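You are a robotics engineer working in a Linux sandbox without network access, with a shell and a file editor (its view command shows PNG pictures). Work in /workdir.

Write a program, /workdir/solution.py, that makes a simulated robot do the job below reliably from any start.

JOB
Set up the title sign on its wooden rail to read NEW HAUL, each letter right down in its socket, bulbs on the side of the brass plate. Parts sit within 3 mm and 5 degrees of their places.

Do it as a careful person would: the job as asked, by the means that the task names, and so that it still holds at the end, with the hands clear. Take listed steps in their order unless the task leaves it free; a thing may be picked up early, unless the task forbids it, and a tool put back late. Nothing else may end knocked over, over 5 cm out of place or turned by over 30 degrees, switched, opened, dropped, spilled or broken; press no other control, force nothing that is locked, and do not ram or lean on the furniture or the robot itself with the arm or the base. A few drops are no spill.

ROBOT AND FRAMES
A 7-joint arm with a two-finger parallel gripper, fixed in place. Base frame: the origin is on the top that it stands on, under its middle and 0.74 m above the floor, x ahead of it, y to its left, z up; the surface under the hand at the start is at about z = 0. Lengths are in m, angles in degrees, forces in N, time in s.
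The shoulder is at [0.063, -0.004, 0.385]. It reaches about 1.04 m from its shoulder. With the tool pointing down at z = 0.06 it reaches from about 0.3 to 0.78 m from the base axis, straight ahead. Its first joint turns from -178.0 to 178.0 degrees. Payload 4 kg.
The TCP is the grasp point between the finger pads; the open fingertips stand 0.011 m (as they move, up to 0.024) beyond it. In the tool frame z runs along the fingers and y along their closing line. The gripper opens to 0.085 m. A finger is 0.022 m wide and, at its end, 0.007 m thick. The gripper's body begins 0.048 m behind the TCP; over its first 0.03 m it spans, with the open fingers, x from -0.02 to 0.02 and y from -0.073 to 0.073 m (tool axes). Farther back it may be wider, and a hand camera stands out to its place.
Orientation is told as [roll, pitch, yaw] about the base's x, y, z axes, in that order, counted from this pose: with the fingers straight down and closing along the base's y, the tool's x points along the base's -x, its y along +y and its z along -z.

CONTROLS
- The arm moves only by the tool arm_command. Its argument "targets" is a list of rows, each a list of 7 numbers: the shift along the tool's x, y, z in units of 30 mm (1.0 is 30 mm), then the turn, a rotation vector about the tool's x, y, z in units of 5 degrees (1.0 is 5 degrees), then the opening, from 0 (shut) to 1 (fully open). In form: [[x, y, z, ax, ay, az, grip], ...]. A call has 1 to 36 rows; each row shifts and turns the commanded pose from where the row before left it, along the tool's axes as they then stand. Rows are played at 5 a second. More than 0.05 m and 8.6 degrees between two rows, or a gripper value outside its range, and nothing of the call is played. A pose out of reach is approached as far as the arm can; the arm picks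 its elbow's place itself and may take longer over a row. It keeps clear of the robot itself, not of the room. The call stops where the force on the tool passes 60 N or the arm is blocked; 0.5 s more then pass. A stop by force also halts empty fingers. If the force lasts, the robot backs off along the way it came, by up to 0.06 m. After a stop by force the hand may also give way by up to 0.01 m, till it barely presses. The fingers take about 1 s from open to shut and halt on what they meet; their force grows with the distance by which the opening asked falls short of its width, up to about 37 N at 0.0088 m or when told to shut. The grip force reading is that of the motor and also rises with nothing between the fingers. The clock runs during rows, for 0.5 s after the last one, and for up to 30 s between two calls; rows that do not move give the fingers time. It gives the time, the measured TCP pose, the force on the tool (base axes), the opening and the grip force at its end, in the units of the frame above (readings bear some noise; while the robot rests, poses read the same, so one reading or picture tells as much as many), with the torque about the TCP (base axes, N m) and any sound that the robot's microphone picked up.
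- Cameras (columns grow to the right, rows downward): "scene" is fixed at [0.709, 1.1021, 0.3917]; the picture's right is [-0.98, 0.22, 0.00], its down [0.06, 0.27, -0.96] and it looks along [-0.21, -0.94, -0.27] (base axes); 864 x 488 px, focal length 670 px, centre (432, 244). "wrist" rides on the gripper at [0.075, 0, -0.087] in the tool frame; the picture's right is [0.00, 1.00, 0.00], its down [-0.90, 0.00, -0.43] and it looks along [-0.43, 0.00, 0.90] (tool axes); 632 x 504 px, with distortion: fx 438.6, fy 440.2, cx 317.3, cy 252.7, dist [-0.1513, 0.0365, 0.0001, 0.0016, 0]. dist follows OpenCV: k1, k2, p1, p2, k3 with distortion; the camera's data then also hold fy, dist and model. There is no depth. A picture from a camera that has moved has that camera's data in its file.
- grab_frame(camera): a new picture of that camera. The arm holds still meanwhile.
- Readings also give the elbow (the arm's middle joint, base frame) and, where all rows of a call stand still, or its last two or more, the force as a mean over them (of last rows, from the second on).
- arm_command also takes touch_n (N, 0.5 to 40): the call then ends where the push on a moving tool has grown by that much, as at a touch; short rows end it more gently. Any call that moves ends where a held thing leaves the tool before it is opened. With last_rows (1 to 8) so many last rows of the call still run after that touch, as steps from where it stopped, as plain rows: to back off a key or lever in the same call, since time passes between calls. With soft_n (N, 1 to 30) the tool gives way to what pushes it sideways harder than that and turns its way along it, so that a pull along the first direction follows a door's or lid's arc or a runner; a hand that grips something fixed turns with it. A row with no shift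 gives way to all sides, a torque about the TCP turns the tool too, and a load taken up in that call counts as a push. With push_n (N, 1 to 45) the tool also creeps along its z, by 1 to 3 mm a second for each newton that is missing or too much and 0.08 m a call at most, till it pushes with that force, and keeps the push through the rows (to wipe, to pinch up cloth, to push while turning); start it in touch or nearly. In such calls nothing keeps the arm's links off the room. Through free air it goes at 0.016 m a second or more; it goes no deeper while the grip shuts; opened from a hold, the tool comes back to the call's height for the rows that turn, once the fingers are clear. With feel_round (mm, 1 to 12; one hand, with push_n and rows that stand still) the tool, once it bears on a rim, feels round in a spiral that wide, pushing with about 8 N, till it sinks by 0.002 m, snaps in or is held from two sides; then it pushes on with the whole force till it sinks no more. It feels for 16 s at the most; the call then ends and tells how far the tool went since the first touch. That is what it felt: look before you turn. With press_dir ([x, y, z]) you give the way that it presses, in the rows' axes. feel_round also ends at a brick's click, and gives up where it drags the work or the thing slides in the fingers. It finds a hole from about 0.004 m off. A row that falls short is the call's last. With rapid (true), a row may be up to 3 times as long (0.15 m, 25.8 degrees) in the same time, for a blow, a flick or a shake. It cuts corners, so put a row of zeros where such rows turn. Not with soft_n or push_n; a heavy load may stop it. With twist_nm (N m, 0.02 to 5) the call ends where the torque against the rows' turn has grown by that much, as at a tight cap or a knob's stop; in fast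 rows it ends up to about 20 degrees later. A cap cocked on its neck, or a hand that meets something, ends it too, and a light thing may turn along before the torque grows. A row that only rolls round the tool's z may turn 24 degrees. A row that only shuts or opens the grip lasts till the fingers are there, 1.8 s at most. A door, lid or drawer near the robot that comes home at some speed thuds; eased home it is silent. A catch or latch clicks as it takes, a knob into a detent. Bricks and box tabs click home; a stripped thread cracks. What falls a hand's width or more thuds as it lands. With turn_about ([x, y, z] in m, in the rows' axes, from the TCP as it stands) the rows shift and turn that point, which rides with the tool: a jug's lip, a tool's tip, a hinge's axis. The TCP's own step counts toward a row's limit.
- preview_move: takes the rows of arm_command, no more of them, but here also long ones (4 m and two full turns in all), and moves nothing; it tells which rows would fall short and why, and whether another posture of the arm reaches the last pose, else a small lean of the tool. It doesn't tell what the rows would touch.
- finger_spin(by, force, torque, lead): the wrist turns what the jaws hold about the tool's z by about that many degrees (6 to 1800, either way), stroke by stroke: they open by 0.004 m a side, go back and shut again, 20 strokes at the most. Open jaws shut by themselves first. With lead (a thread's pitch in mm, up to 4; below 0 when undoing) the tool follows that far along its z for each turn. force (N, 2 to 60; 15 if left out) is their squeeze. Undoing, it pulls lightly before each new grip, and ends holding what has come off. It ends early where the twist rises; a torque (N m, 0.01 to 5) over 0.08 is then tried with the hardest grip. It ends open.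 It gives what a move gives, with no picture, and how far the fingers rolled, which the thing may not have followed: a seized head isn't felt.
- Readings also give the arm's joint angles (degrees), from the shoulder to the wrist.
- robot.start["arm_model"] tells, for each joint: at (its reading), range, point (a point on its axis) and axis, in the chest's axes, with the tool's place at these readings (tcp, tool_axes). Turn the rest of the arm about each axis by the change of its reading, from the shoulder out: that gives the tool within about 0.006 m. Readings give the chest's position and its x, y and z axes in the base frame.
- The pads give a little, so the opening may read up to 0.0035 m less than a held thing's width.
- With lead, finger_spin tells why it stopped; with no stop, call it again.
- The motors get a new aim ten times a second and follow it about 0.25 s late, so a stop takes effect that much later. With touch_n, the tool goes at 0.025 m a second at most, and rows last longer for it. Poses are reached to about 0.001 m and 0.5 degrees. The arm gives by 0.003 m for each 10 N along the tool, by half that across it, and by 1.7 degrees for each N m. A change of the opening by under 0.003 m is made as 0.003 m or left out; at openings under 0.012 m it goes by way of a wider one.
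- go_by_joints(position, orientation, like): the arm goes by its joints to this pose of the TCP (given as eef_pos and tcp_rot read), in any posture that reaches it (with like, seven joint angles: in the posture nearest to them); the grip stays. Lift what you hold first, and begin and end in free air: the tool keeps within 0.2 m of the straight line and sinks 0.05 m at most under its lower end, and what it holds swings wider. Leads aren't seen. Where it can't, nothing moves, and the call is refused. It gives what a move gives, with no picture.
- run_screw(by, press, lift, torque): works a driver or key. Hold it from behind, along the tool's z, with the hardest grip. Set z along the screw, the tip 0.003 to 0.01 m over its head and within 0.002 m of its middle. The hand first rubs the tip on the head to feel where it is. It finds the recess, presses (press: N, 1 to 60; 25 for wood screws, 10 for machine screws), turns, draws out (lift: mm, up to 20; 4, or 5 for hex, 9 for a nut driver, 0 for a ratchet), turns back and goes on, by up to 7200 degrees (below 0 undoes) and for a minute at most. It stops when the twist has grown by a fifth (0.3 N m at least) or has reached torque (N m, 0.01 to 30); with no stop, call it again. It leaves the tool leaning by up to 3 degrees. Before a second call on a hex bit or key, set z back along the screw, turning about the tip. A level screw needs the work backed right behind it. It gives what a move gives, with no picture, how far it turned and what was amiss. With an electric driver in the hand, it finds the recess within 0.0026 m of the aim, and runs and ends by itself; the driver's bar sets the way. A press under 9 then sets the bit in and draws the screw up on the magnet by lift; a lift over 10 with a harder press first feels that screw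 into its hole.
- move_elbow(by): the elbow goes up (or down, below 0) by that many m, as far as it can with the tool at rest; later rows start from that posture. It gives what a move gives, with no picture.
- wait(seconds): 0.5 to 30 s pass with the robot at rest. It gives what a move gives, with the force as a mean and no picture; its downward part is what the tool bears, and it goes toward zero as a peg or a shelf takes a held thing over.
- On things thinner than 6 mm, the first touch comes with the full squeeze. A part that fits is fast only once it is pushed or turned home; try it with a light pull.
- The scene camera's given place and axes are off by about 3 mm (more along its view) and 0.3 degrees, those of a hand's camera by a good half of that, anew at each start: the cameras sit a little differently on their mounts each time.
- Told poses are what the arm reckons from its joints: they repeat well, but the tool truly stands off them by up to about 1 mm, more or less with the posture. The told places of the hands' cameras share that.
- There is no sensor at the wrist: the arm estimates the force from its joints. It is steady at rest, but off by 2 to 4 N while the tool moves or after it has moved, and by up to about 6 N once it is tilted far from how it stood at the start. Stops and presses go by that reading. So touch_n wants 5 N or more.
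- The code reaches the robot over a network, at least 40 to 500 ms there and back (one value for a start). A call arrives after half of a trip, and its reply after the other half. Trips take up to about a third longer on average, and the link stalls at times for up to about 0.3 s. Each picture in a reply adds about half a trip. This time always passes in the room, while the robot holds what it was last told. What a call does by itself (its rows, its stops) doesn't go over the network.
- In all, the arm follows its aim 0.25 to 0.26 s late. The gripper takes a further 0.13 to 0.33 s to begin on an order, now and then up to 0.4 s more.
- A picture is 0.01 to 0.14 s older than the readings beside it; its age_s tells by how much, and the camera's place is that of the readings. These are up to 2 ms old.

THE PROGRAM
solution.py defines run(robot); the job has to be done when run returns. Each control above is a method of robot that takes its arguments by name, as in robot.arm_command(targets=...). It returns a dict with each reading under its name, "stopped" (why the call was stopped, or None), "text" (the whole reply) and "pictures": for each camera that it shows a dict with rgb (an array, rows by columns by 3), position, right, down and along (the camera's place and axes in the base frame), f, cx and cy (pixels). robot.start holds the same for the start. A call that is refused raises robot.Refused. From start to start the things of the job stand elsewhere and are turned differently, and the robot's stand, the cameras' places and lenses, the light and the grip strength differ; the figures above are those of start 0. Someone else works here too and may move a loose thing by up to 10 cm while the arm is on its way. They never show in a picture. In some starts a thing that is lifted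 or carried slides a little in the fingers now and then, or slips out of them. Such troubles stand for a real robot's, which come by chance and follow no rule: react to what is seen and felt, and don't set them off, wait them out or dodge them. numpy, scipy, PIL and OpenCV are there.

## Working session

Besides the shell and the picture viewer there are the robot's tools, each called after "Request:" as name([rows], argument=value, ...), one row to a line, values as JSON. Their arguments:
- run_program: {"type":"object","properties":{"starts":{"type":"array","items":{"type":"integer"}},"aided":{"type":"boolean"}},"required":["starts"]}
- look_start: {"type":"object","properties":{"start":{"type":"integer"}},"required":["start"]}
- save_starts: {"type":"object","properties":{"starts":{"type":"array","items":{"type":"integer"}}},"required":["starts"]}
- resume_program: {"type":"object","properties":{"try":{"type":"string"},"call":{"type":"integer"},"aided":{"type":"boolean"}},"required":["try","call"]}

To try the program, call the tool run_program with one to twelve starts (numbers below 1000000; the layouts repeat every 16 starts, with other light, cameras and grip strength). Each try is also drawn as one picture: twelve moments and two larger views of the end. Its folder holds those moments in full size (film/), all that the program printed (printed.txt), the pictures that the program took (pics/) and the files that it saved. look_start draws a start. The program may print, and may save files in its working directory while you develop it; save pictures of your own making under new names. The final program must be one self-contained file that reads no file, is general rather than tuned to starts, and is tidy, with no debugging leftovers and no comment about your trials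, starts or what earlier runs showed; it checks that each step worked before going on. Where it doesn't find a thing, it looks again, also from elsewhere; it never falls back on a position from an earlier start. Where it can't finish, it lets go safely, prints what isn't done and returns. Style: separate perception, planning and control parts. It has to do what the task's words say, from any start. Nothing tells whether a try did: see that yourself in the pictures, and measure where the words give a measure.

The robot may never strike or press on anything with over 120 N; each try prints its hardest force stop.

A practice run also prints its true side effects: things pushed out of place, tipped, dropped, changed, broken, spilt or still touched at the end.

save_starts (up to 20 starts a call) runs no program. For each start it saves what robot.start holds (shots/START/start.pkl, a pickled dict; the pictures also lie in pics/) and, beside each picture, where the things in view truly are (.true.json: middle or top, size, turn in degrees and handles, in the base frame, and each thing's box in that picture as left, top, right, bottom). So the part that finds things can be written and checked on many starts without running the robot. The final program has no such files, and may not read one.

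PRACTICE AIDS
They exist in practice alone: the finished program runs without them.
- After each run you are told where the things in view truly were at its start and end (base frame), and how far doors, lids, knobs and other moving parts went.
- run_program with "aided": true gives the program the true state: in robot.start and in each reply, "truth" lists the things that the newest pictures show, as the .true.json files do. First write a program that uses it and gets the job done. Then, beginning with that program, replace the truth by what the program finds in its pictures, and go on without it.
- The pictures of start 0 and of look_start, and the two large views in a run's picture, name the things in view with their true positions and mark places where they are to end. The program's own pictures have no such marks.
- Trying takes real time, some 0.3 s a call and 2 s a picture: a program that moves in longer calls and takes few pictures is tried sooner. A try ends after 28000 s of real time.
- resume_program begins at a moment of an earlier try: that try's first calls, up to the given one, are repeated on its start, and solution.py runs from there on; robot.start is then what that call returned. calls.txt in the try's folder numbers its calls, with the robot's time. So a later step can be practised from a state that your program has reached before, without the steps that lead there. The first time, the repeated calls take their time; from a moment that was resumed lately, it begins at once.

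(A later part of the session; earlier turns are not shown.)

View /workdir/v/z.png

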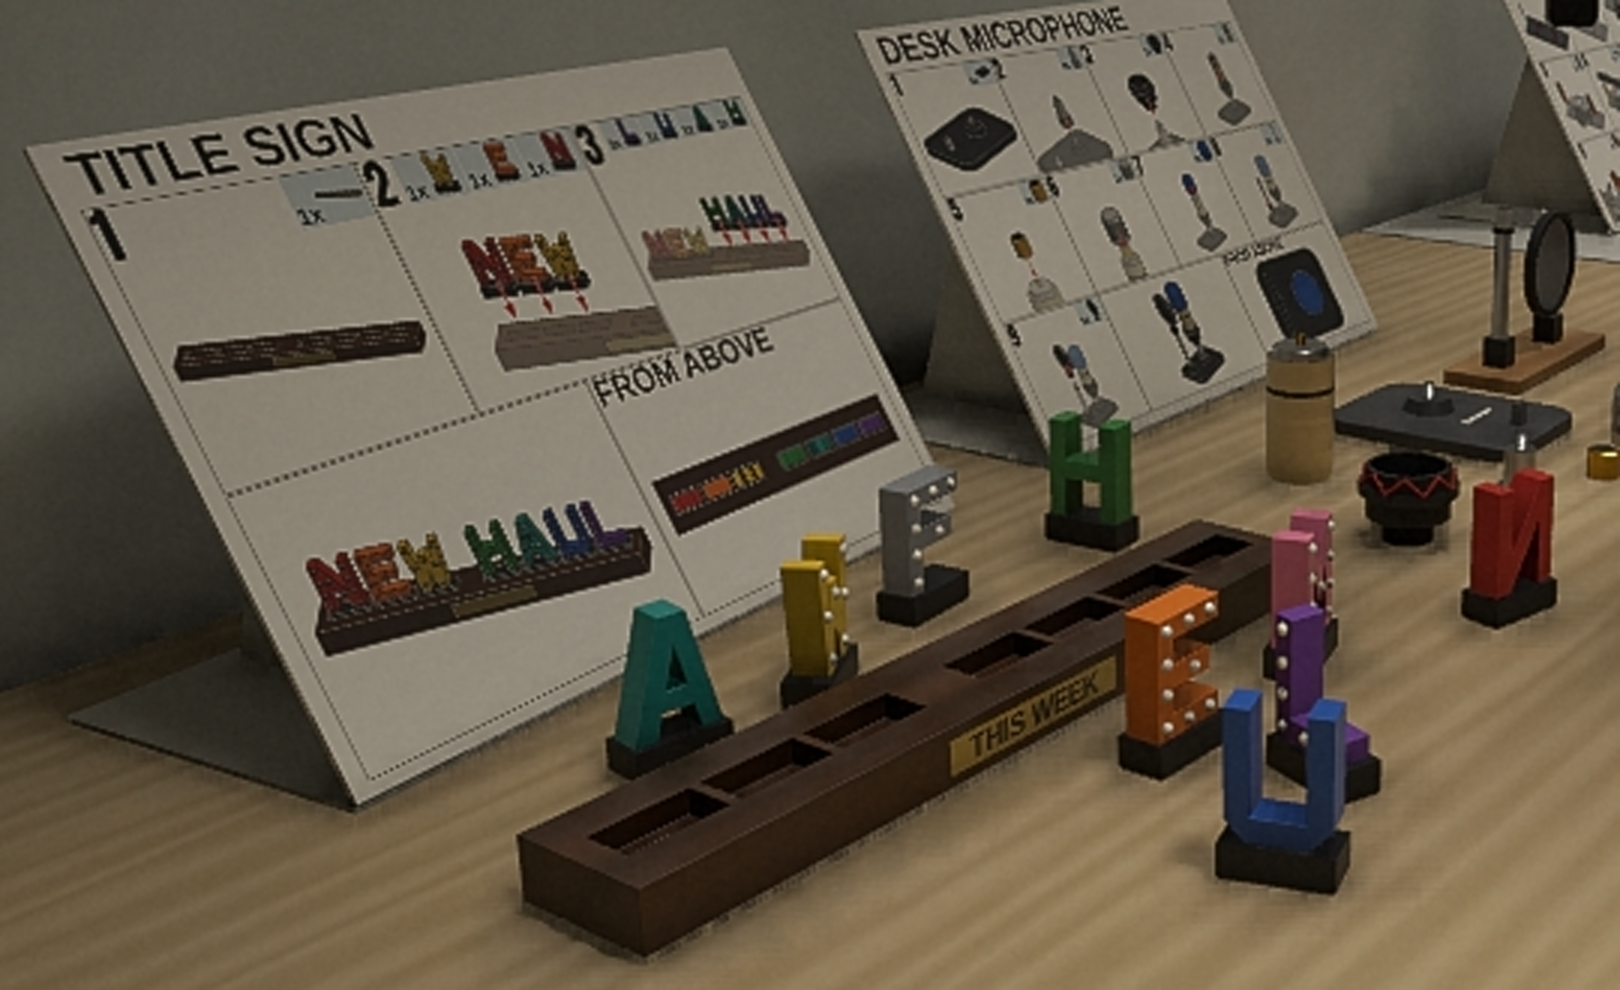

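View /workdir/v/scene0.png

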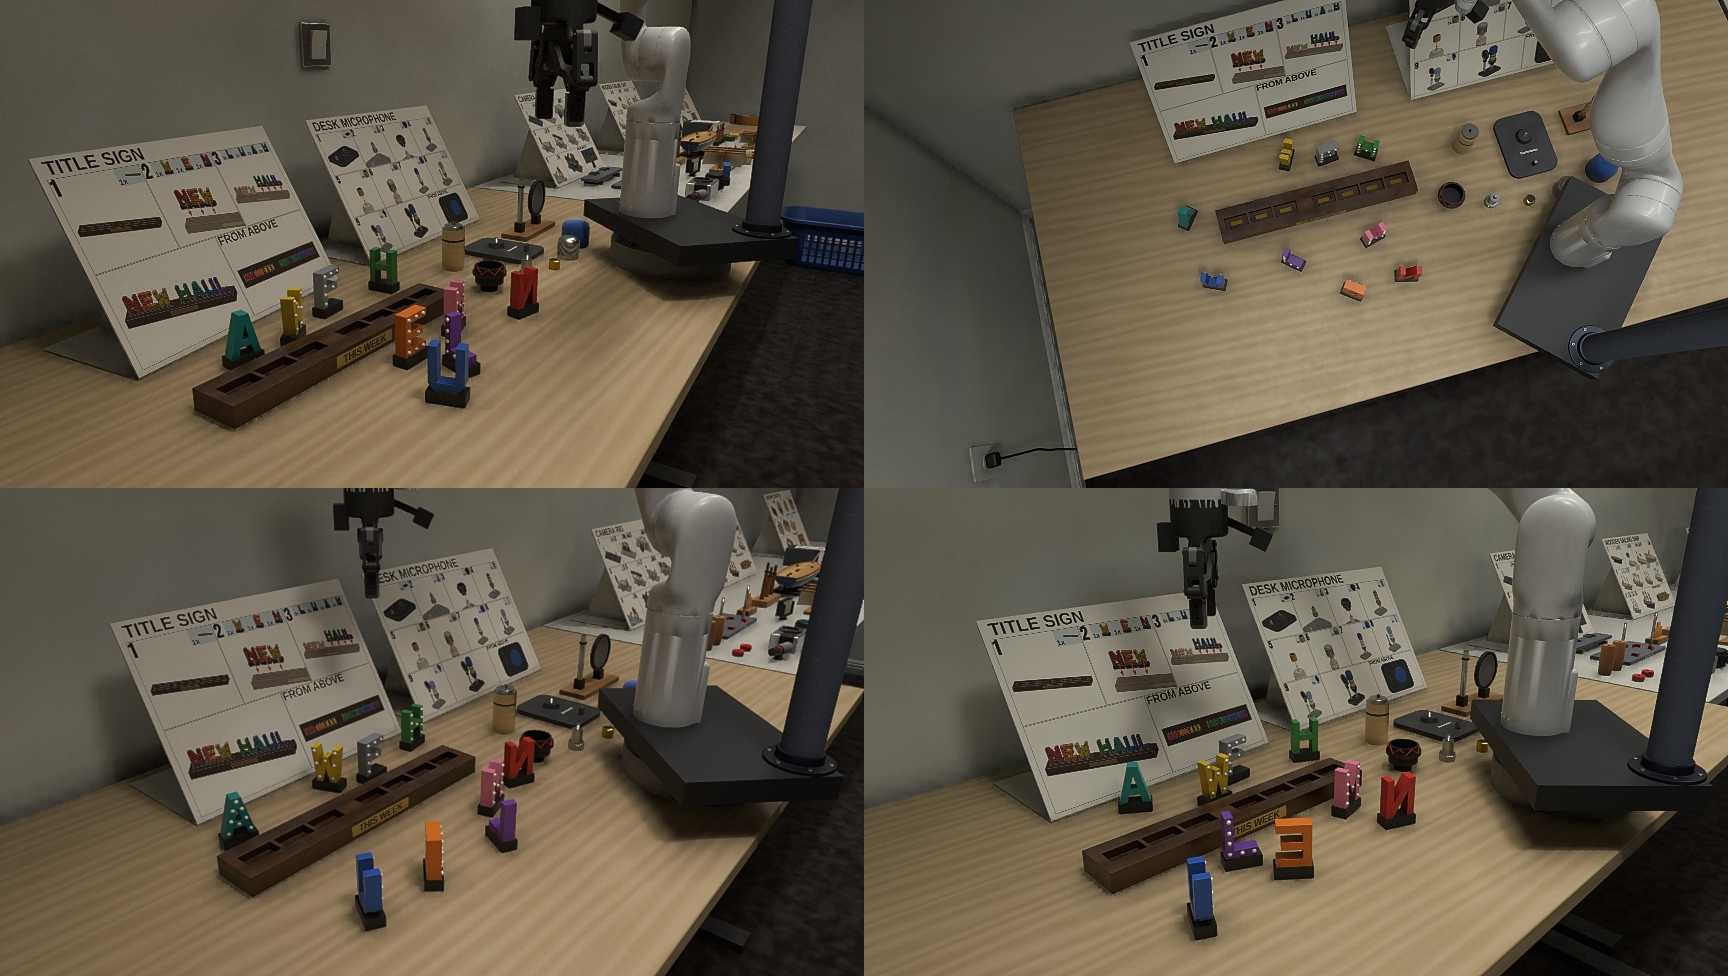

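View /workdir/v/scene3.png

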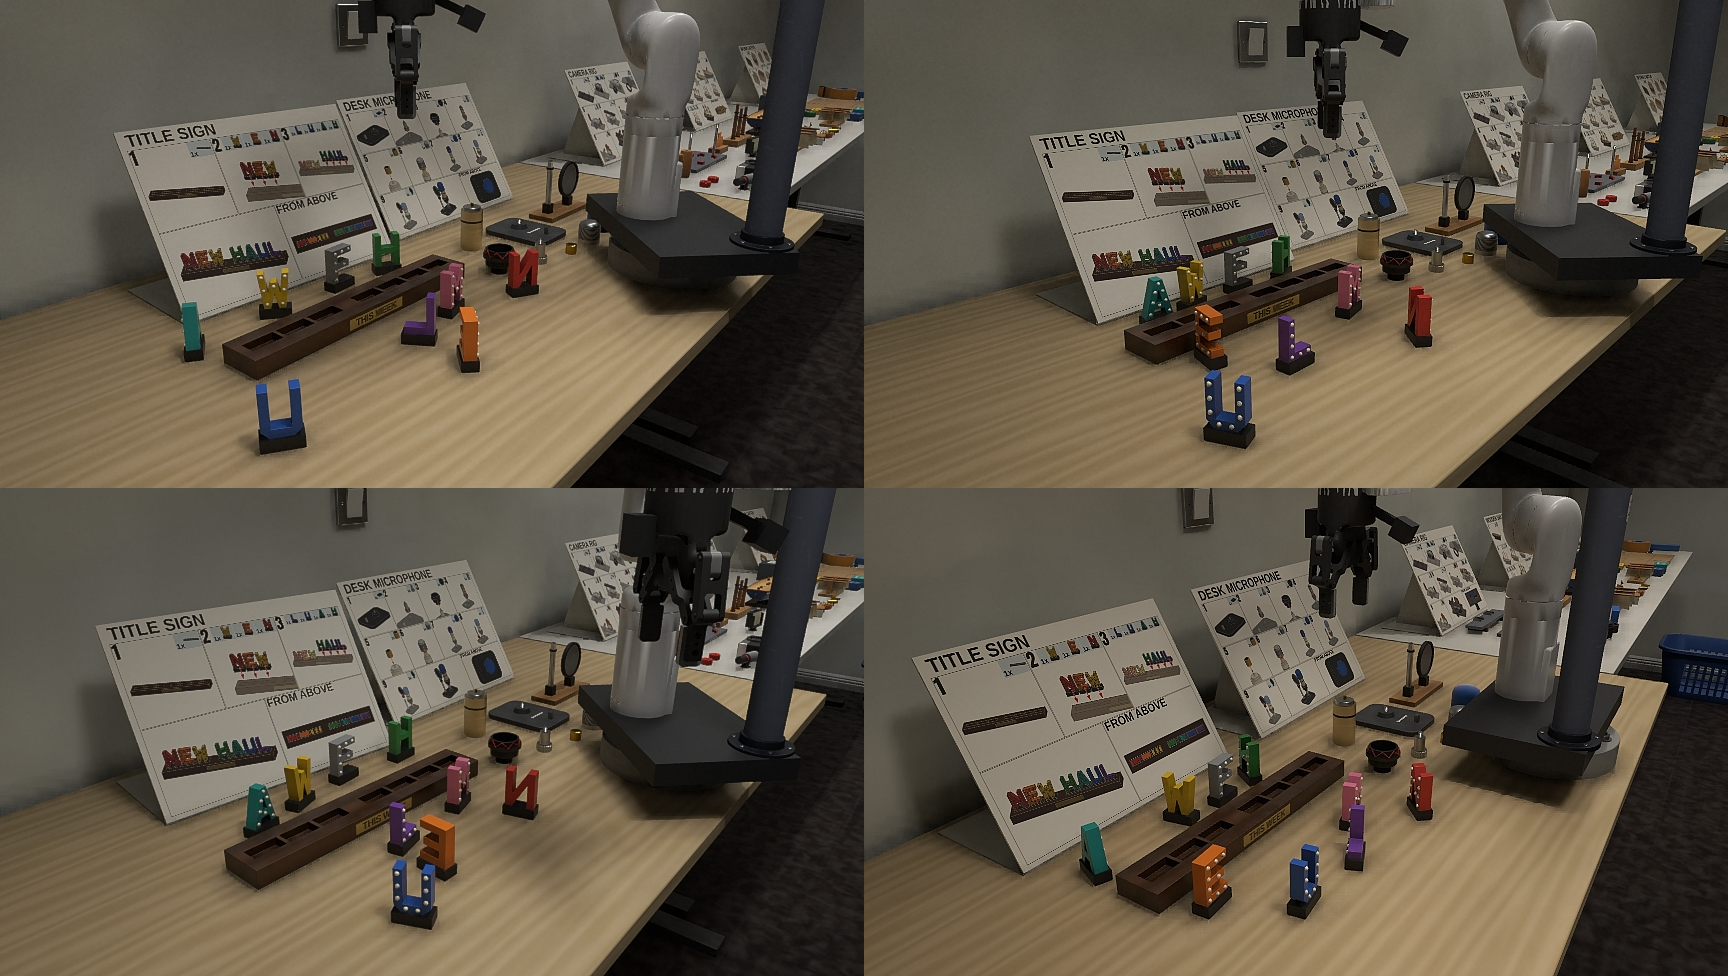

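View /workdir/v/wrist1.png

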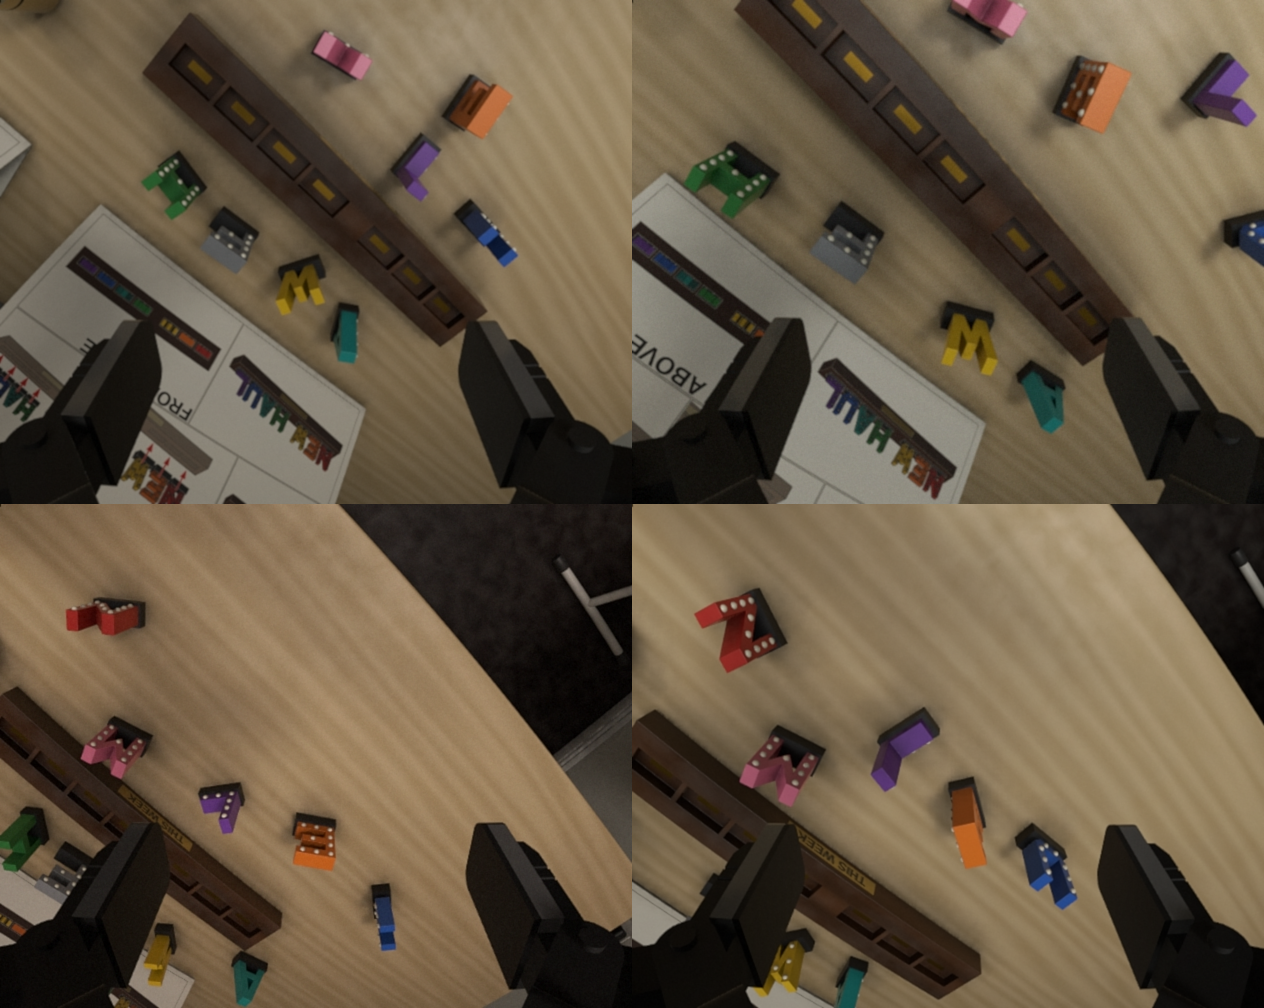

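Request:
look_start(start=1)

```text
clock: 0.0
eef_pos: [0.5181, -0.1645, 0.299]
tcp_rot: [-0.1, 0.0, 0.0]
wrist_force: [0.0, 0.0, 0.0]
moment: [0.0, 0.0, 0.0]
gripper_width: 0.0852
grip_force: 0.0
joint angles: [6.3, 33.5, 42.3, 88.8, -23.7, 67.0, -139.5]
elbow: [0.2951, 0.019, 0.7342]
chest position: [-0.0001, -0.0001, 0.3848]
chest axes: [[1.0, -0.0002, 0.0], [0.0002, 1.0, 0.0], [0.0, 0.0, 1.0]]
pictures: runs/002_start1/pics/000_scene.png, runs/002_start1/pics/000_wrist.png
```

View /workdir/runs/002_start1/pics/000_scene.png

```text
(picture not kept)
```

```bash
cd /workdir; mkdir -p dev; cat > dev/base.py <<'EOF'
import numpy as np, pickle, time
from scipy.spatial.transform import Rotation as Rot
R0=np.diag([-1.,1,-1])
def pose(r):
    T=np.eye(4); T[:3,:3]=Rot.from_euler('xyz',r['tcp_rot'],degrees=True).as_matrix()@R0; T[:3,3]=r['eef_pos']; return T
def Rz(a): return Rot.from_euler('z',a,degrees=True).as_matrix()
def Ry(a): return Rot.from_euler('y',a,degrees=True).as_matrix()
def Rx(a): return Rot.from_euler('x',a,degrees=True).as_matrix()
def mk(p,yaw,ty=0,tx=0):
    T=np.eye(4); T[:3,:3]=Rz(yaw)@R0@Ry(ty)@Rx(tx); T[:3,3]=p; return T
def rows(A,B,grip,step=0.045,astep=8.):
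    rv=Rot.from_matrix(A[:3,:3].T@B[:3,:3]).as_rotvec(degrees=True); d=B[:3,3]-A[:3,3]
    n=max(1,int(np.ceil(max(np.linalg.norm(d)/step,np.linalg.norm(rv)/astep))))
    R=A[:3,:3]; out=[]
    for i in range(n):
        out.append([*map(float,R.T@d/n/0.03),*map(float,rv/n/5),grip]); R=R@Rot.from_rotvec(rv/n,degrees=True).as_matrix()
    return out
class A:
    def __init__(s,robot): s.r=robot; s.last=robot.start; s.log=[robot.start]; s.grip=1.
    def note(s,r,tag=''):
        s.last=r; r['tag']=tag; s.log.append(r); print(len(s.log)-1,tag,r.get('clock'),r.get('eef_pos'),r.get('tcp_rot'),r.get('wrist_force'),r.get('gripper_width'),r.get('joint angles'),r.get('stopped'),list(r.get('pictures',{}))); return r
    def move(s,T,tag='',step=0.045,astep=8.,**k):
        rs=rows(pose(s.last),T,s.grip,step,astep)
        for i in range(0,len(rs),36): r=s.note(s.r.arm_command(targets=rs[i:i+36],**k),tag)
        return r
    def joints(s,T,tag='',**k):
        o=Rot.from_matrix(T[:3,:3]@R0).as_euler('xyz',degrees=True)
        return s.note(s.r.go_by_joints(position=[float(v) for v in T[:3,3]],orientation=[float(v) for v in o],**k),tag)
    def grab(s,cam='wrist',tag=''):
        r=s.r.grab_frame(camera=cam); r['tag']=tag; s.log.append(r); return r
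    def save(s): pickle.dump(s.log,open('log.pkl','wb'))
EOF
cat > dev/e1.py <<'EOF'
def run(robot):
    a=A(robot)
    T={t['name'].split()[0]:t for t in robot.start['truth']} if isinstance(robot.start['truth'],list) else None
    print(robot.start['truth'])
    r=a.move(mk([0.40,0.25,0.3],-30),'t'); print(r['text']); print(r.keys())
    r=a.grab(); print(r['text'], r.keys())
    r=robot.preview_move(targets=rows(pose(a.last),mk([0.85,0.25,0.1],-30),1.,1,90)); print(r)
    r=robot.preview_move(targets=rows(pose(a.last),mk([0.4,0.25,0.3],100),1.,1,20)); print(r)
    r=robot.preview_move(targets=rows(pose(a.last),mk([0.4,0.25,0.3],-100),1.,1,20)); print(r)
    r=a.move(mk([0.40,0.25,0.3],-120),'t')
    r=a.move(mk([0.40,0.25,0.3],-120),'t')
    r=a.note(robot.arm_command(targets=[[0,0,0,0,0,0,1]]),'zero')
    r=a.note(robot.wait(seconds=1),'wait'); print(r['text'])
    r=a.joints(mk([0.50,0.25,0.25],100),'j'); print(r['text'])
    r=a.note(robot.arm_command(targets=[[0,0,0,0,0,0,0.4]]),'grip')
    r=a.note(robot.arm_command(targets=[[0,0,0,0,0,0,0.]]),'grip')
    a.save()
EOF
cat dev/base.py dev/e1.py > solution.py
```

```text
(no output)
```

Request:
run_program(starts=[6], aided=true)

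```text
start 6: the program ran to its end; ended at 20 s after 12 calls; force stops 0; side effects: none; picture: runs/003_start6/film.png
truly, at the start (base frame, m): sign rail middle [0.503, 0.116, 0.015], turned -138.0 degrees; red sign letter middle [0.246, 0.137, 0.036], turned -98.0 degrees; orange sign letter middle [0.495, 0.328, 0.036], turned -102.0 degrees; yellow sign letter middle [0.692, 0.113, 0.036], turned -3.0 degrees; green sign letter middle [0.5, -0.028, 0.036], turned -6.0 degrees; teal sign letter middle [0.743, 0.232, 0.036], turned 54.0 degrees; blue sign letter middle [0.613, 0.417, 0.036], turned 7.0 degrees; purple sign letter middle [0.453, 0.222, 0.036], turned -81.0 degrees; pink sign letter middle [0.378, 0.124, 0.036], turned -120.0 degrees
truly, at the end (base frame, m): sign rail middle [0.503, 0.116, 0.015], turned -138.0 degrees; red sign letter middle [0.246, 0.137, 0.036], turned -98.0 degrees; orange sign letter middle [0.495, 0.328, 0.036], turned -102.0 degrees; yellow sign letter middle [0.692, 0.113, 0.036], turned -3.0 degrees; green sign letter middle [0.5, -0.028, 0.036], turned -6.0 degrees; teal sign letter middle [0.743, 0.232, 0.036], turned 54.0 degrees; blue sign letter middle [0.613, 0.417, 0.036], turned 7.0 degrees; purple sign letter middle [0.453, 0.222, 0.036], turned -81.0 degrees; pink sign letter middle [0.378, 0.124, 0.036], turned -120.0 degrees; grey sign letter middle [0.552, 0.014, 0.036], turned -130.0 degrees; sign leaflet middle [0.713, -0.078, 0.133], turned -134.0 degrees; shock mount middle [0.276, -0.035, 0.022], turned -135.0 degrees
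[0.743, 0.232, 0.036], 'size': [0.048, 0.024, 0.072], 'yaw': 54.0, 'tilt': 0, 'foot_top_z': [0.0, 0.072]}, {'name': 'blue sign letter', 'centre': [0.613, 0.417, 0.036], 'size': [0.048, 0.024, 0.072], 'yaw': 7.0, 'tilt': 0, 'foot_top_z': [0.0, 0.072]}, {'name': 'purple sign letter', 'centre': [0.453, 0.222, 0.036], 'size': [0.048, 0.024, 0.072], 'yaw': -81.0, 'tilt': 0, 'foot_top_z': [0.0, 0.072]}, {'name': 'pink sign letter', 'centre': [0.378, 0.124, 0.036], 'size': [0.048, 0.024, 0.072], 'yaw': -120.0, 'tilt': 0, 'foot_top_z': [0.0, 0.072]}, {'name': 'grey sign letter', 'centre': [0.552, 0.014, 0.036], 'size': [0.048, 0.024, 0.072], 'yaw': -130.0, 'tilt': 0, 'foot_top_z': [0.0, 0.072]}, {'name': 'shock mount', 'centre': [0.276, -0.035, 0.022], 'size': [0.058, 0.058, 0.044], 'yaw': -135.0, 'tilt': 0, 'foot_top_z': [0.0, 0.044]}], 'pictures': {}}
3 t 5.8 [0.3999, 0.2498, 0.3014] [0.0, 0.1, -120.0] [-0.2, -0.2, 0.7] 0.0851 [54.3, 22.2, 25.0, 101.0, -10.8, 59.0, 34.6] None []
4 t 6.8 [0.4, 0.25, 0.3002] [0.0, 0.1, -119.9] [-0.2, 0.9, 0.9] 0.0851 [54.2, 22.3, 24.9, 101.1, -10.8, 58.8, 34.8] None []
5 zero 7.7 [0.4, 0.25, 0.3003] [0.0, 0.1, -119.9] [-0.2, 0.9, 1.0] 0.0851 [54.2, 22.3, 24.9, 101.1, -10.8, 58.8, 34.8] None []
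6 wait 9.5 [0.4, 0.25, 0.3003] [0.0, 0.1, -119.9] [-0.2, 0.9, 1.0] 0.0851 [54.2, 22.3, 24.9, 101.1, -10.8, 58.8, 34.8] None []
clock: 9.5
eef_pos: [0.4, 0.25, 0.3003]
tcp_rot: [0.0, 0.1, -119.9]
wrist_force: [-0.2, 0.9, 1.0]
mean force: [-0.15, 0.89, 0.91]
moment: [-0.16, 0.01, 0.01]
gripper_width: 0.0851
grip_force: 0.0
joint angles: [54.2, 22.3, 24.9, 101.1, -10.8, 58.8, 34.8]
elbow: [0.16, 0.1279, 0.773]
chest position: [0.0001, -0.0, 0.3848]
chest axes: [[1.0, 0.0, 0.0], [0.0, 1.0, 0.0], [0.0, 0.0, 1.0]]
7 j 16.1 [0.5001, 0.2498, 0.2499] [-0.1, 0.1, 99.9] [0.0, 0.4, 0.3] 0.0851 [59.9, 43.1, 53.0, 89.0, -36.4, 66.4, -79.5] None []
clock: 16.1
eef_pos: [0.5001, 0.2498, 0.2499]
tcp_rot: [-0.1, 0.1, 99.9]
wrist_force: [0.0, 0.4, 0.3]
moment: [-0.13, 0.04, 0.12]
gripper_width: 0.0851
grip_force: 0.0
joint angles: [59.9, 43.1, 53.0, 89.0, -36.4, 66.4, -79.5]
elbow: [0.2129, 0.248, 0.688]
chest position: [0.0001, -0.0, 0.3848]
chest axes: [[1.0, 0.0, 0.0], [0.0, 1.0, 0.0], [0.0, 0.0, 1.0]]
8 grip 17.9 [0.5001, 0.2499, 0.2501] [-0.1, 0.1, 99.9] [0.1, 0.3, 0.2] 0.0336 [59.9, 43.1, 52.9, 89.0, -36.4, 66.4, -79.5] None []
9 grip 19.4 [0.5001, 0.2499, 0.2501] [-0.1, 0.1, 99.9] [0.0, 0.4, 0.3] 0.0 [59.9, 43.1, 52.9, 89.0, -36.4, 66.4, -79.5] None []
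```

```bash
cd /workdir; ls -R runs/003_start6; cut -c1-900 runs/003_start6/printed.txt | head -50; cat runs/003_start6/calls.txt | cut -c1-200
```

```text
runs/003_start6:
calls.txt
film
film.png
log.pkl
pics
printed.txt
solution.py

runs/003_start6/film:
00_0s.png
01_0s.png
02_6s.png
03_6s.png
04_6s.png
05_6s.png
06_16s.png
07_16s.png
08_16s.png
09_16s.png
10_20s.png
11_20s.png

runs/003_start6/pics:
000_scene.json
000_scene.png
000_wrist.json
000_wrist.png
002_wrist.json
002_wrist.png
[{'name': 'sign rail', 'centre': [0.503, 0.116, 0.015], 'size': [0.43, 0.07, 0.03], 'yaw': -138.0, 'tilt': 0, 'foot_top_z': [0.0, 0.03]}, {'name': 'red sign letter', 'centre': [0.246, 0.137, 0.036], 'size': [0.048, 0.024, 0.072], 'yaw': -98.0, 'tilt': 0, 'foot_top_z': [0.0, 0.072]}, {'name': 'orange sign letter', 'centre': [0.495, 0.328, 0.036], 'size': [0.048, 0.024, 0.072], 'yaw': -102.0, 'tilt': 0, 'foot_top_z': [0.0, 0.072]}, {'name': 'yellow sign letter', 'centre': [0.692, 0.113, 0.036], 'size': [0.048, 0.024, 0.072], 'yaw': -3.0, 'tilt': 0, 'foot_top_z': [0.0, 0.072]}, {'name': 'green sign letter', 'centre': [0.5, -0.028, 0.036], 'size': [0.048, 0.024, 0.072], 'yaw': -6.0, 'tilt': 0, 'foot_top_z': [0.0, 0.072]}, {'name': 'teal sign letter', 'centre': [0.743, 0.232, 0.036], 'size': [0.048, 0.024, 0.072], 'yaw': 54.0, 'tilt': 0, 'foot_top_z': [0.0, 0.072]}, {'name': 'blue sign letter
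1 t 1.6 [0.4001, 0.2498, 0.2993] [-0.2, -0.1, -30.0] [-1.9, 0.7, 0.4] 0.0851 [39.1, 21.7, 3.8, 100.3, -1.5, 58.2, 115.3] None []
clock: 1.6
eef_pos: [0.4001, 0.2498, 0.2993]
tcp_rot: [-0.2, -0.1, -30.0]
wrist_force: [-1.9, 0.7, 0.4]
moment: [-0.09, -0.33, 0.07]
gripper_width: 0.0851
grip_force: 0.0
joint angles: [39.1, 21.7, 3.8, 100.3, -1.5, 58.2, 115.3]
elbow: [0.1849, 0.0942, 0.7762]
joints allow a turn about the tool's z of: [350.0, -130.0]
chest position: [0.0001, -0.0, 0.3848]
chest axes: [[1.0, -0.0001, 0.0], [0.0001, 1.0, 0.0], [0.0, 0.0, 1.0]]
dict_keys(['stopped', 'text', 'clock', 'eef_pos', 'tcp_rot', 'wrist_force', 'moment', 'gripper_width', 'grip_force', 'joint angles', 'elbow', "joints allow a turn about the tool's z of", 'chest position', 'chest axes', 'truth', 'pictures', 'tag'])
taken dict_keys(['stopped', 'text', 'taken', 'truth', 'pictures', 'tag'])
{'stopped': None, 'text': 'would fall short: row 1 (row 1: joint 4 at its end (1 is at the shoulder); short by 0.11 m and 0.0 degrees; no clear posture reaches the last pose from here; it does with the tool turned by [8.0, -29.0, 0.0] degrees about the base axes)', 'would fall short': 'row 1 (row 1: joint 4 at its end (1 is at the shoulder); short by 0.11 m and 0.0 degrees; no clear posture reaches the last pose from here; it does with the tool turned by [8.0, -29.0, 0.0] degrees about the base axes)', 'truth': [{'name': 'sign rail', 'centre': [0.503, 0.116, 0.015], 'size': [0.43, 0.07, 0.03], 'yaw': -138.0, 'tilt': 0, 'foot_top_z': [0.0, 0.03]}, {'name': 'red sign letter', 'centre': [0.246, 0.137, 0.036], 'size': [0.048, 0.024, 0.072], 'yaw': -98.0, 'tilt': 0, 'foot_top_z': [0.0, 0.072]}, {'name': 'orange sign letter', 'centre': [0.495, 0.328, 0.036], 'size': [0.048, 0.024, 0.072], 'yaw
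{'stopped': None, 'text': 'every row is in reach', 'every row is in reach': '', 'truth': [{'name': 'sign rail', 'centre': [0.503, 0.116, 0.015], 'size': [0.43, 0.07, 0.03], 'yaw': -138.0, 'tilt': 0, 'foot_top_z': [0.0, 0.03]}, {'name': 'red sign letter', 'centre': [0.246, 0.137, 0.036], 'size': [0.048, 0.024, 0.072], 'yaw': -98.0, 'tilt': 0, 'foot_top_z': [0.0, 0.072]}, {'name': 'orange sign letter', 'centre': [0.495, 0.328, 0.036], 'size': [0.048, 0.024, 0.072], 'yaw': -102.0, 'tilt': 0, 'foot_top_z': [0.0, 0.072]}, {'name': 'yellow sign letter', 'centre': [0.692, 0.113, 0.036], 'size': [0.048, 0.024, 0.072], 'yaw': -3.0, 'tilt': 0, 'foot_top_z': [0.0, 0.072]}, {'name': 'green sign letter', 'centre': [0.5, -0.028, 0.036], 'size': [0.048, 0.024, 0.072], 'yaw': -6.0, 'tilt': 0, 'foot_top_z': [0.0, 0.072]}, {'name': 'teal sign letter', 'centre': [0.743, 0.232, 0.036], 'size': [0.048, 0.024
{'stopped': None, 'text': 'every row is in reach', 'every row is in reach': '', 'truth': [{'name': 'sign rail', 'centre': [0.503, 0.116, 0.015], 'size': [0.43, 0.07, 0.03], 'yaw': -138.0, 'tilt': 0, 'foot_top_z': [0.0, 0.03]}, {'name': 'red sign letter', 'centre': [0.246, 0.137, 0.036], 'size': [0.048, 0.024, 0.072], 'yaw': -98.0, 'tilt': 0, 'foot_top_z': [0.0, 0.072]}, {'name': 'orange sign letter', 'centre': [0.495, 0.328, 0.036], 'size': [0.048, 0.024, 0.072], 'yaw': -102.0, 'tilt': 0, 'foot_top_z': [0.0, 0.072]}, {'name': 'yellow sign letter', 'centre': [0.692, 0.113, 0.036], 'size': [0.048, 0.024, 0.072], 'yaw': -3.0, 'tilt': 0, 'foot_top_z': [0.0, 0.072]}, {'name': 'green sign letter', 'centre': [0.5, -0.028, 0.036], 'size': [0.048, 0.024, 0.072], 'yaw': -6.0, 'tilt': 0, 'foot_top_z': [0.0, 0.072]}, {'name': 'teal sign letter', 'centre': [0.743, 0.232, 0.036], 'size': [0.048, 0.024
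3 t 5.8 [0.3999, 0.2498, 0.3014] [0.0, 0.1, -120.0] [-0.2, -0.2, 0.7] 0.0851 [54.3, 22.2, 25.0, 101.0, -10.8, 59.0, 34.6] None []
4 t 6.8 [0.4, 0.25, 0.3002] [0.0, 0.1, -119.9] [-0.2, 0.9, 0.9] 0.0851 [54.2, 22.3, 24.9, 101.1, -10.8, 58.8, 34.8] None []
5 zero 7.7 [0.4, 0.25, 0.3003] [0.0, 0.1, -119.9] [-0.2, 0.9, 1.0] 0.0851 [54.2, 22.3, 24.9, 101.1, -10.8, 58.8, 34.8] None []
6 wait 9.5 [0.4, 0.25, 0.3003] [0.0, 0.1, -119.9] [-0.2, 0.9, 1.0] 0.0851 [54.2, 22.3, 24.9, 101.1, -10.8, 58.8, 34.8] None []
clock: 9.5
eef_pos: [0.4, 0.25, 0.3003]
tcp_rot: [0.0, 0.1, -119.9]
wrist_force: [-0.2, 0.9, 1.0]
mean force: [-0.15, 0.89, 0.91]
moment: [-0.16, 0.01, 0.01]
gripper_width: 0.0851
grip_force: 0.0
joint angles: [54.2, 22.3, 24.9, 101.1, -10.8, 58.8, 34.8]
elbow: [0.16, 0.1279, 0.773]
chest position: [0.0001, -0.0, 0.3848]
chest axes: [[1.0, 0.0, 0.0], [0.0, 1.0, 0.0], [0.0, 0.0, 1.0]]
7 j 16.1 [0.5001, 0.2498, 0.2499] [-0.1, 0.1, 99.9] [0.0, 0.4, 0.3] 0.0851 [59.9, 43.1, 53.0, 89.0, -36.4, 66.4, -79.5] None []
clock: 16.1
eef_pos: [0.5001, 0.2498, 0.2499]
tcp_rot: [-0.1, 0.1, 99.9]
wrist_force: [0.0, 0.4, 0.3]
moment: [-0.13, 0.04, 0.12]
gripper_width: 0.0851
grip_force: 0.0
joint angles: [59.9, 43.1, 53.0, 89.0, -36.4, 66.4, -79.5]
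elbow: [0.2129, 0.248, 0.688]
chest position: [0.0001, -0.0, 0.3848]
chest axes: [[1.0, 0.0, 0.0], [0.0, 1.0, 0.0], [0.0, 0.0, 1.0]]
8 grip 17.9 [0.5001, 0.2499, 0.2501] [-0.1, 0.1, 99.9] [0.1, 0.3, 0.2] 0.0336 [59.9, 43.1, 52.9, 89.0, -36.4, 66.4, -79.5] None []
9 grip 19.4 [0.5001, 0.2499, 0.2501] [-0.1, 0.1, 99.9] [0.0, 0.4, 0.3] 0.0 [59.9, 43.1, 52.9, 89.0, -36.4, 66.4, -79.5] None []
1 1.6 s arm_command
2 1.8 s grab_frame
3 2.2 s preview_move
4 2.4 s preview_move
5 2.7 s preview_move
6 5.8 s arm_command
7 6.8 s arm_command
8 7.7 s arm_command
9 9.5 s wait
10 16.1 s go_by_joints
11 17.9 s arm_command
12 19.4 s arm_command
```

View /workdir/runs/003_start6/film.png

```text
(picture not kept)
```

```bash
cd /workdir; cat > dev/e2.py <<'EOF'
CAM=np.array([0.075,0,-0.087])
def view(target,az,polar,d):
    # camera stands at azimuth az from the target, polar from vertical
    T=mk([0,0,0],az+180,ty=-(polar-25.5))
    al=T[:3,:3]@np.array([-0.43,0,0.903])
    c=np.array(target)-d*al
    T[:3,3]=c-T[:3,:3]@CAM
    return T
def clear(T,leaf):
    pts=[[0,0.07,-0.03],[0,-0.07,-0.03],[0,.05,0.012],[0,-.05,0.012],[0.1,0,-0.09],[-.07,0,-.12]]+[[0.06*np.cos(a),0.06*np.sin(a),-z] for a in np.arange(8)*np.pi/4 for z in (.1,.2,.3,.36)]
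    P=np.array(pts)@T[:3,:3].T+T[:3,3]
    if P[:,2].min()<0.085: return False
    Q=(P-np.array(leaf['centre'])*[1,1,0])@Rz(leaf['yaw'])
    return np.all((Q[:,1]<-0.0965+Q[:,2]*0.55-0.02)|(Q[:,2]>0.3)&(Q[:,1]<0.1))
def run(robot):
    a=A(robot)
    T={t['name'].split()[0] if 'sign letter' in t['name'] else t['name']:t for t in robot.start['truth']}
    leaf=T['sign leaflet']
    def shot(V,tag):
        if not clear(V,leaf): return
        W=V[:3,3]-0.31*V[:3,2]; r=np.linalg.norm(W-[0.06,0,.385])
        if r>0.72 or r<0.28: return
        H=V.copy(); H[2,3]=max(0.24,V[2,3])
        if np.linalg.norm(H[:3,3]-0.31*V[:3,2]-[0.06,0,.385])>0.725: return
        az=np.degrees(np.arctan2(W[1],W[0]-0.06))
        try: a.joints(H,tag,like=[az,30,0,90,0,60,0])
        except robot.Refused as e: print('refused',e); return
        a.move(V,tag); a.note(robot.wait(seconds=0.5),tag); a.grab(tag=tag); a.move(H,tag)
    for c in ['red','orange','yellow','green','teal','blue','purple','pink','grey']:
        t=T[c]
        for off,pol in [(0,52),(40,45),(-40,45),(180,52),(90,40),(-90,40),(140,40),(-140,40)]:
            shot(view(t['centre'],t['yaw']-90+off,pol,0.185),f'{c} {off} {pol}')
    t=T['sign rail']
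    for s in (-.16,-.06,.06,.16):
        c=np.array(t['centre'])+Rz(t['yaw'])@[s,0,0.015]
        for off,pol in [(0,35),(90,20),(-90,20),(180,15)]:
            shot(view(c,t['yaw']-90+off,pol,0.17),f'rail {s} {off}')
    a.save()
EOF
cat dev/base.py dev/e2.py > solution.py
```

```text
(no output)
```

Request:
run_program(starts=[2], aided=true)

```text
start 2: the program ran to its end; ended at 502 s after 265 calls; force stops 0; side effects: none; picture: runs/004_start2/film.png
truly, at the start (base frame, m): sign rail middle [0.528, 0.097, 0.015], turned -136.0 degrees; red sign letter middle [0.288, 0.011, 0.036], turned 23.0 degrees; orange sign letter middle [0.442, 0.253, 0.036], turned -92.0 degrees; yellow sign letter middle [0.582, 0.004, 0.036], turned 157.0 degrees; green sign letter middle [0.445, -0.14, 0.036], turned -125.0 degrees; teal sign letter middle [0.694, 0.146, 0.036], turned -152.0 degrees; blue sign letter middle [0.519, 0.315, 0.036], turned -75.0 degrees; purple sign letter middle [0.345, 0.178, 0.036], turned -73.0 degrees; sign leaflet middle [0.678, -0.112, 0.133], turned -135.0 degrees; grey sign letter middle [0.516, -0.021, 0.036], turned -130.0 degrees; microphone body middle [0.272, -0.195, 0.046], turned -135.0 degrees; pink sign letter middle [0.343, 0.088, 0.036], turned -120.0 degrees; shock mount middle [0.24, -0.071, 0.022], turned -135.0 degrees; microphone leaflet middle [0.338, -0.452, 0.133], turned -135.0 degrees; microphone stem middle [0.159, -0.11, 0.023], turned -135.0 degrees
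truly, at the end (base frame, m): sign rail middle [0.528, 0.097, 0.015], turned -136.0 degrees; red sign letter middle [0.288, 0.011, 0.036], turned 23.0 degrees; orange sign letter middle [0.442, 0.253, 0.036], turned -92.0 degrees; yellow sign letter middle [0.582, 0.004, 0.036], turned 157.0 degrees; green sign letter middle [0.445, -0.14, 0.036], turned -125.0 degrees; teal sign letter middle [0.694, 0.146, 0.036], turned -152.0 degrees; blue sign letter middle [0.519, 0.315, 0.036], turned -75.0 degrees; purple sign letter middle [0.345, 0.178, 0.036], turned -73.0 degrees; grey sign letter middle [0.516, -0.021, 0.036], turned -130.0 degrees; sign leaflet middle [0.678, -0.112, 0.133], turned -135.0 degrees; pink sign letter middle [0.343, 0.088, 0.036], turned -120.0 degrees; shock mount middle [0.24, -0.071, 0.022], turned -135.0 degrees; microphone body middle [0.272, -0.195, 0.046], turned -135.0 degrees
0.1, 0.2, 1.5] 0.0852 [-2.6, 49.2, -26.0, 105.9, 58.1, 47.9, 37.0] None []
245 grey -40 45 464.1 [0.5111, 0.0095, 0.2407] [0.4, -19.3, -80.1] [0.6, 1.9, 0.6] 0.0852 [-9.2, 35.9, -35.4, 101.2, 45.5, 61.6, 51.4] None []
246 grey 90 40 471.2 [0.5005, -0.0394, 0.24] [-0.2, -14.5, 50.0] [-0.9, 1.4, 1.0] 0.0852 [20.6, 32.2, 50.4, 111.2, -49.6, 54.1, -73.1] None []
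247 grey 90 40 472.6 [0.5, -0.0396, 0.1121] [0.2, -14.4, 50.1] [-0.2, 0.2, 0.0] 0.0852 [10.6, 46.1, 36.5, 116.1, -69.8, 41.5, -53.3] None []
248 grey 90 40 473.9 [0.4995, -0.0399, 0.1123] [0.0, -14.4, 50.1] [-0.4, 0.0, -0.1] 0.0852 [10.6, 46.0, 36.5, 116.3, -70.0, 41.3, -53.0] None []
250 grey 90 40 475.6 [0.5, -0.0399, 0.24] [-0.1, -14.4, 50.1] [-0.9, 0.1, -0.2] 0.0852 [20.1, 32.0, 49.7, 111.1, -49.0, 53.9, -73.4] None []
251 grey -90 40 481.5 [0.5315, -0.0025, 0.24] [0.0, -14.6, -130.1] [-0.5, 2.8, 1.6] 0.0852 [-9.2, 41.8, -26.6, 84.1, 27.5, 72.0, 24.8] None []
252 grey -90 40 482.9 [0.5323, -0.0017, 0.1124] [0.0, -14.7, -130.2] [0.5, 1.7, 0.8] 0.0852 [-6.4, 53.0, -21.6, 88.9, 32.5, 56.8, 19.0] None []
253 grey -90 40 484.1 [0.5321, -0.0018, 0.1123] [0.0, -14.6, -130.2] [0.8, 1.7, 0.1] 0.0852 [-6.4, 52.9, -21.6, 89.2, 32.5, 56.5, 19.0] None []
255 grey -90 40 485.9 [0.5316, -0.0026, 0.2409] [0.1, -14.2, -129.7] [0.5, 2.4, -0.5] 0.0852 [-9.4, 41.5, -26.7, 84.6, 27.5, 71.4, 25.2] None []
256 grey 140 40 490.1 [0.5202, -0.0452, 0.24] [0.1, -14.6, 100.2] [-0.8, -0.2, 0.2] 0.0852 [7.2, 37.8, 34.8, 93.6, -35.6, 67.6, -38.8] None []
257 grey 140 40 491.6 [0.5203, -0.0458, 0.112] [-0.1, -14.5, 99.8] [-0.3, 0.0, 1.0] 0.0852 [3.6, 50.0, 29.1, 98.8, -45.8, 52.8, -28.6] None []
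258 grey 140 40 492.8 [0.5205, -0.0455, 0.1124] [-0.2, -14.5, 99.8] [-0.4, 0.0, 1.1] 0.0852 [3.6, 50.0, 29.1, 98.8, -45.8, 52.8, -28.7] None []
260 grey 140 40 494.6 [0.5202, -0.0446, 0.24] [0.0, -14.4, 100.0] [-0.5, -0.8, 0.3] 0.0852 [7.3, 37.6, 34.7, 93.8, -35.6, 67.2, -39.1] None []
261 grey -140 40 497.6 [0.5405, -0.0214, 0.2401] [0.1, -14.7, 179.7] [0.2, 0.9, 1.1] 0.0852 [-2.3, 42.8, 0.0, 76.6, 0.6, 75.3, 1.8] None []
262 grey -140 40 498.9 [0.5412, -0.0198, 0.1122] [0.1, -14.4, -179.8] [0.4, 0.2, 1.3] 0.0852 [-2.0, 53.3, 0.1, 82.1, 0.7, 58.9, 1.9] None []
263 grey -140 40 500.2 [0.5407, -0.02, 0.1123] [0.1, -14.2, -179.8] [-0.2, 0.9, 1.0] 0.0852 [-2.1, 53.2, 0.1, 82.3, 0.7, 58.7, 1.9] None []
265 grey -140 40 502.1 [0.541, -0.0213, 0.2406] [-0.4, -14.3, -179.6] [0.1, 0.4, 0.8] 0.0852 [-2.6, 42.5, -0.2, 77.0, 0.4, 74.9, 2.6] None []
```

```bash
cd /workdir; cat > dev/sheet.py <<'EOF'
import pickle,cv2,numpy as np,sys
def sheet(ims,cols,path,labels=None):
    ims=[i.copy() for i in ims]
    if labels:
        for i,l in zip(ims,labels): cv2.putText(i,str(l),(4,16),0,0.5,(255,255,0),1)
    while len(ims)%cols: ims.append(np.zeros_like(ims[0]))
    cv2.imwrite(path,np.vstack([np.hstack(ims[i:i+cols]) for i in range(0,len(ims),cols)])[...,::-1])
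EOF
python3 -c "
import sys; sys.path.insert(0,'dev')
from sheet import *
L=pickle.load(open('runs/004_start2/log.pkl','rb'))
P=[(i,r) for i,r in enumerate(L) if i and r.get('pictures')]
print([(i,r['tag']) for i,r in P])
Q=[(i,r) for i,r in P if not r['tag'].startswith('rail')]
sheet([r['pictures']['wrist']['rgb'][140:360,217:417] for i,r in Q],9,'v/a.png',[f'{i} '+r['tag'] for i,r in Q])
Q=[(i,r) for i,r in P if r['tag'].startswith('rail')]
print(len(Q))
"; grep -c refused runs/004_start2/printed.txt; grep -v "None \[\]" runs/004_start2/printed.txt | head; tail -3 runs/004_start2/calls.txt
```

```text
[(4, 'red 0 52'), (9, 'red 40 45'), (14, 'red 90 40'), (19, 'red 140 40'), (24, 'orange 0 52'), (29, 'orange 40 45'), (34, 'orange -40 45'), (39, 'orange 180 52'), (44, 'orange 90 40'), (49, 'orange -90 40'), (54, 'orange 140 40'), (59, 'orange -140 40'), (64, 'yellow 0 52'), (69, 'yellow 40 45'), (74, 'yellow -40 45'), (79, 'yellow 180 52'), (84, 'yellow 90 40'), (89, 'yellow 140 40'), (94, 'yellow -140 40'), (99, 'green 40 45'), (104, 'green -40 45'), (109, 'green 90 40'), (114, 'green -90 40'), (119, 'green -140 40'), (124, 'teal 0 52'), (129, 'teal 40 45'), (134, 'teal 90 40'), (139, 'teal 140 40'), (144, 'blue 0 52'), (149, 'blue 40 45'), (154, 'blue -40 45'), (159, 'blue 90 40'), (164, 'blue -90 40'), (169, 'blue 140 40'), (174, 'blue -140 40'), (179, 'purple -40 45'), (184, 'purple 180 52'), (189, 'purple 90 40'), (194, 'purple -90 40'), (199, 'purple 140 40'), (204, 'purple -140 40'), (209, 'pink -40 45'), (214, 'pink 180 52'), (219, 'pink -90 40'), (224, 'pink 140 40'), (229, 'pink -140 40'), (234, 'grey 0 52'), (239, 'grey 40 45'), (244, 'grey -40 45'), (249, 'grey 90 40'), (254, 'grey -90 40'), (259, 'grey 140 40'), (264, 'grey -140 40')]
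0
0
263 500.2 s wait
264 500.4 s grab_frame
265 502.1 s arm_command
```

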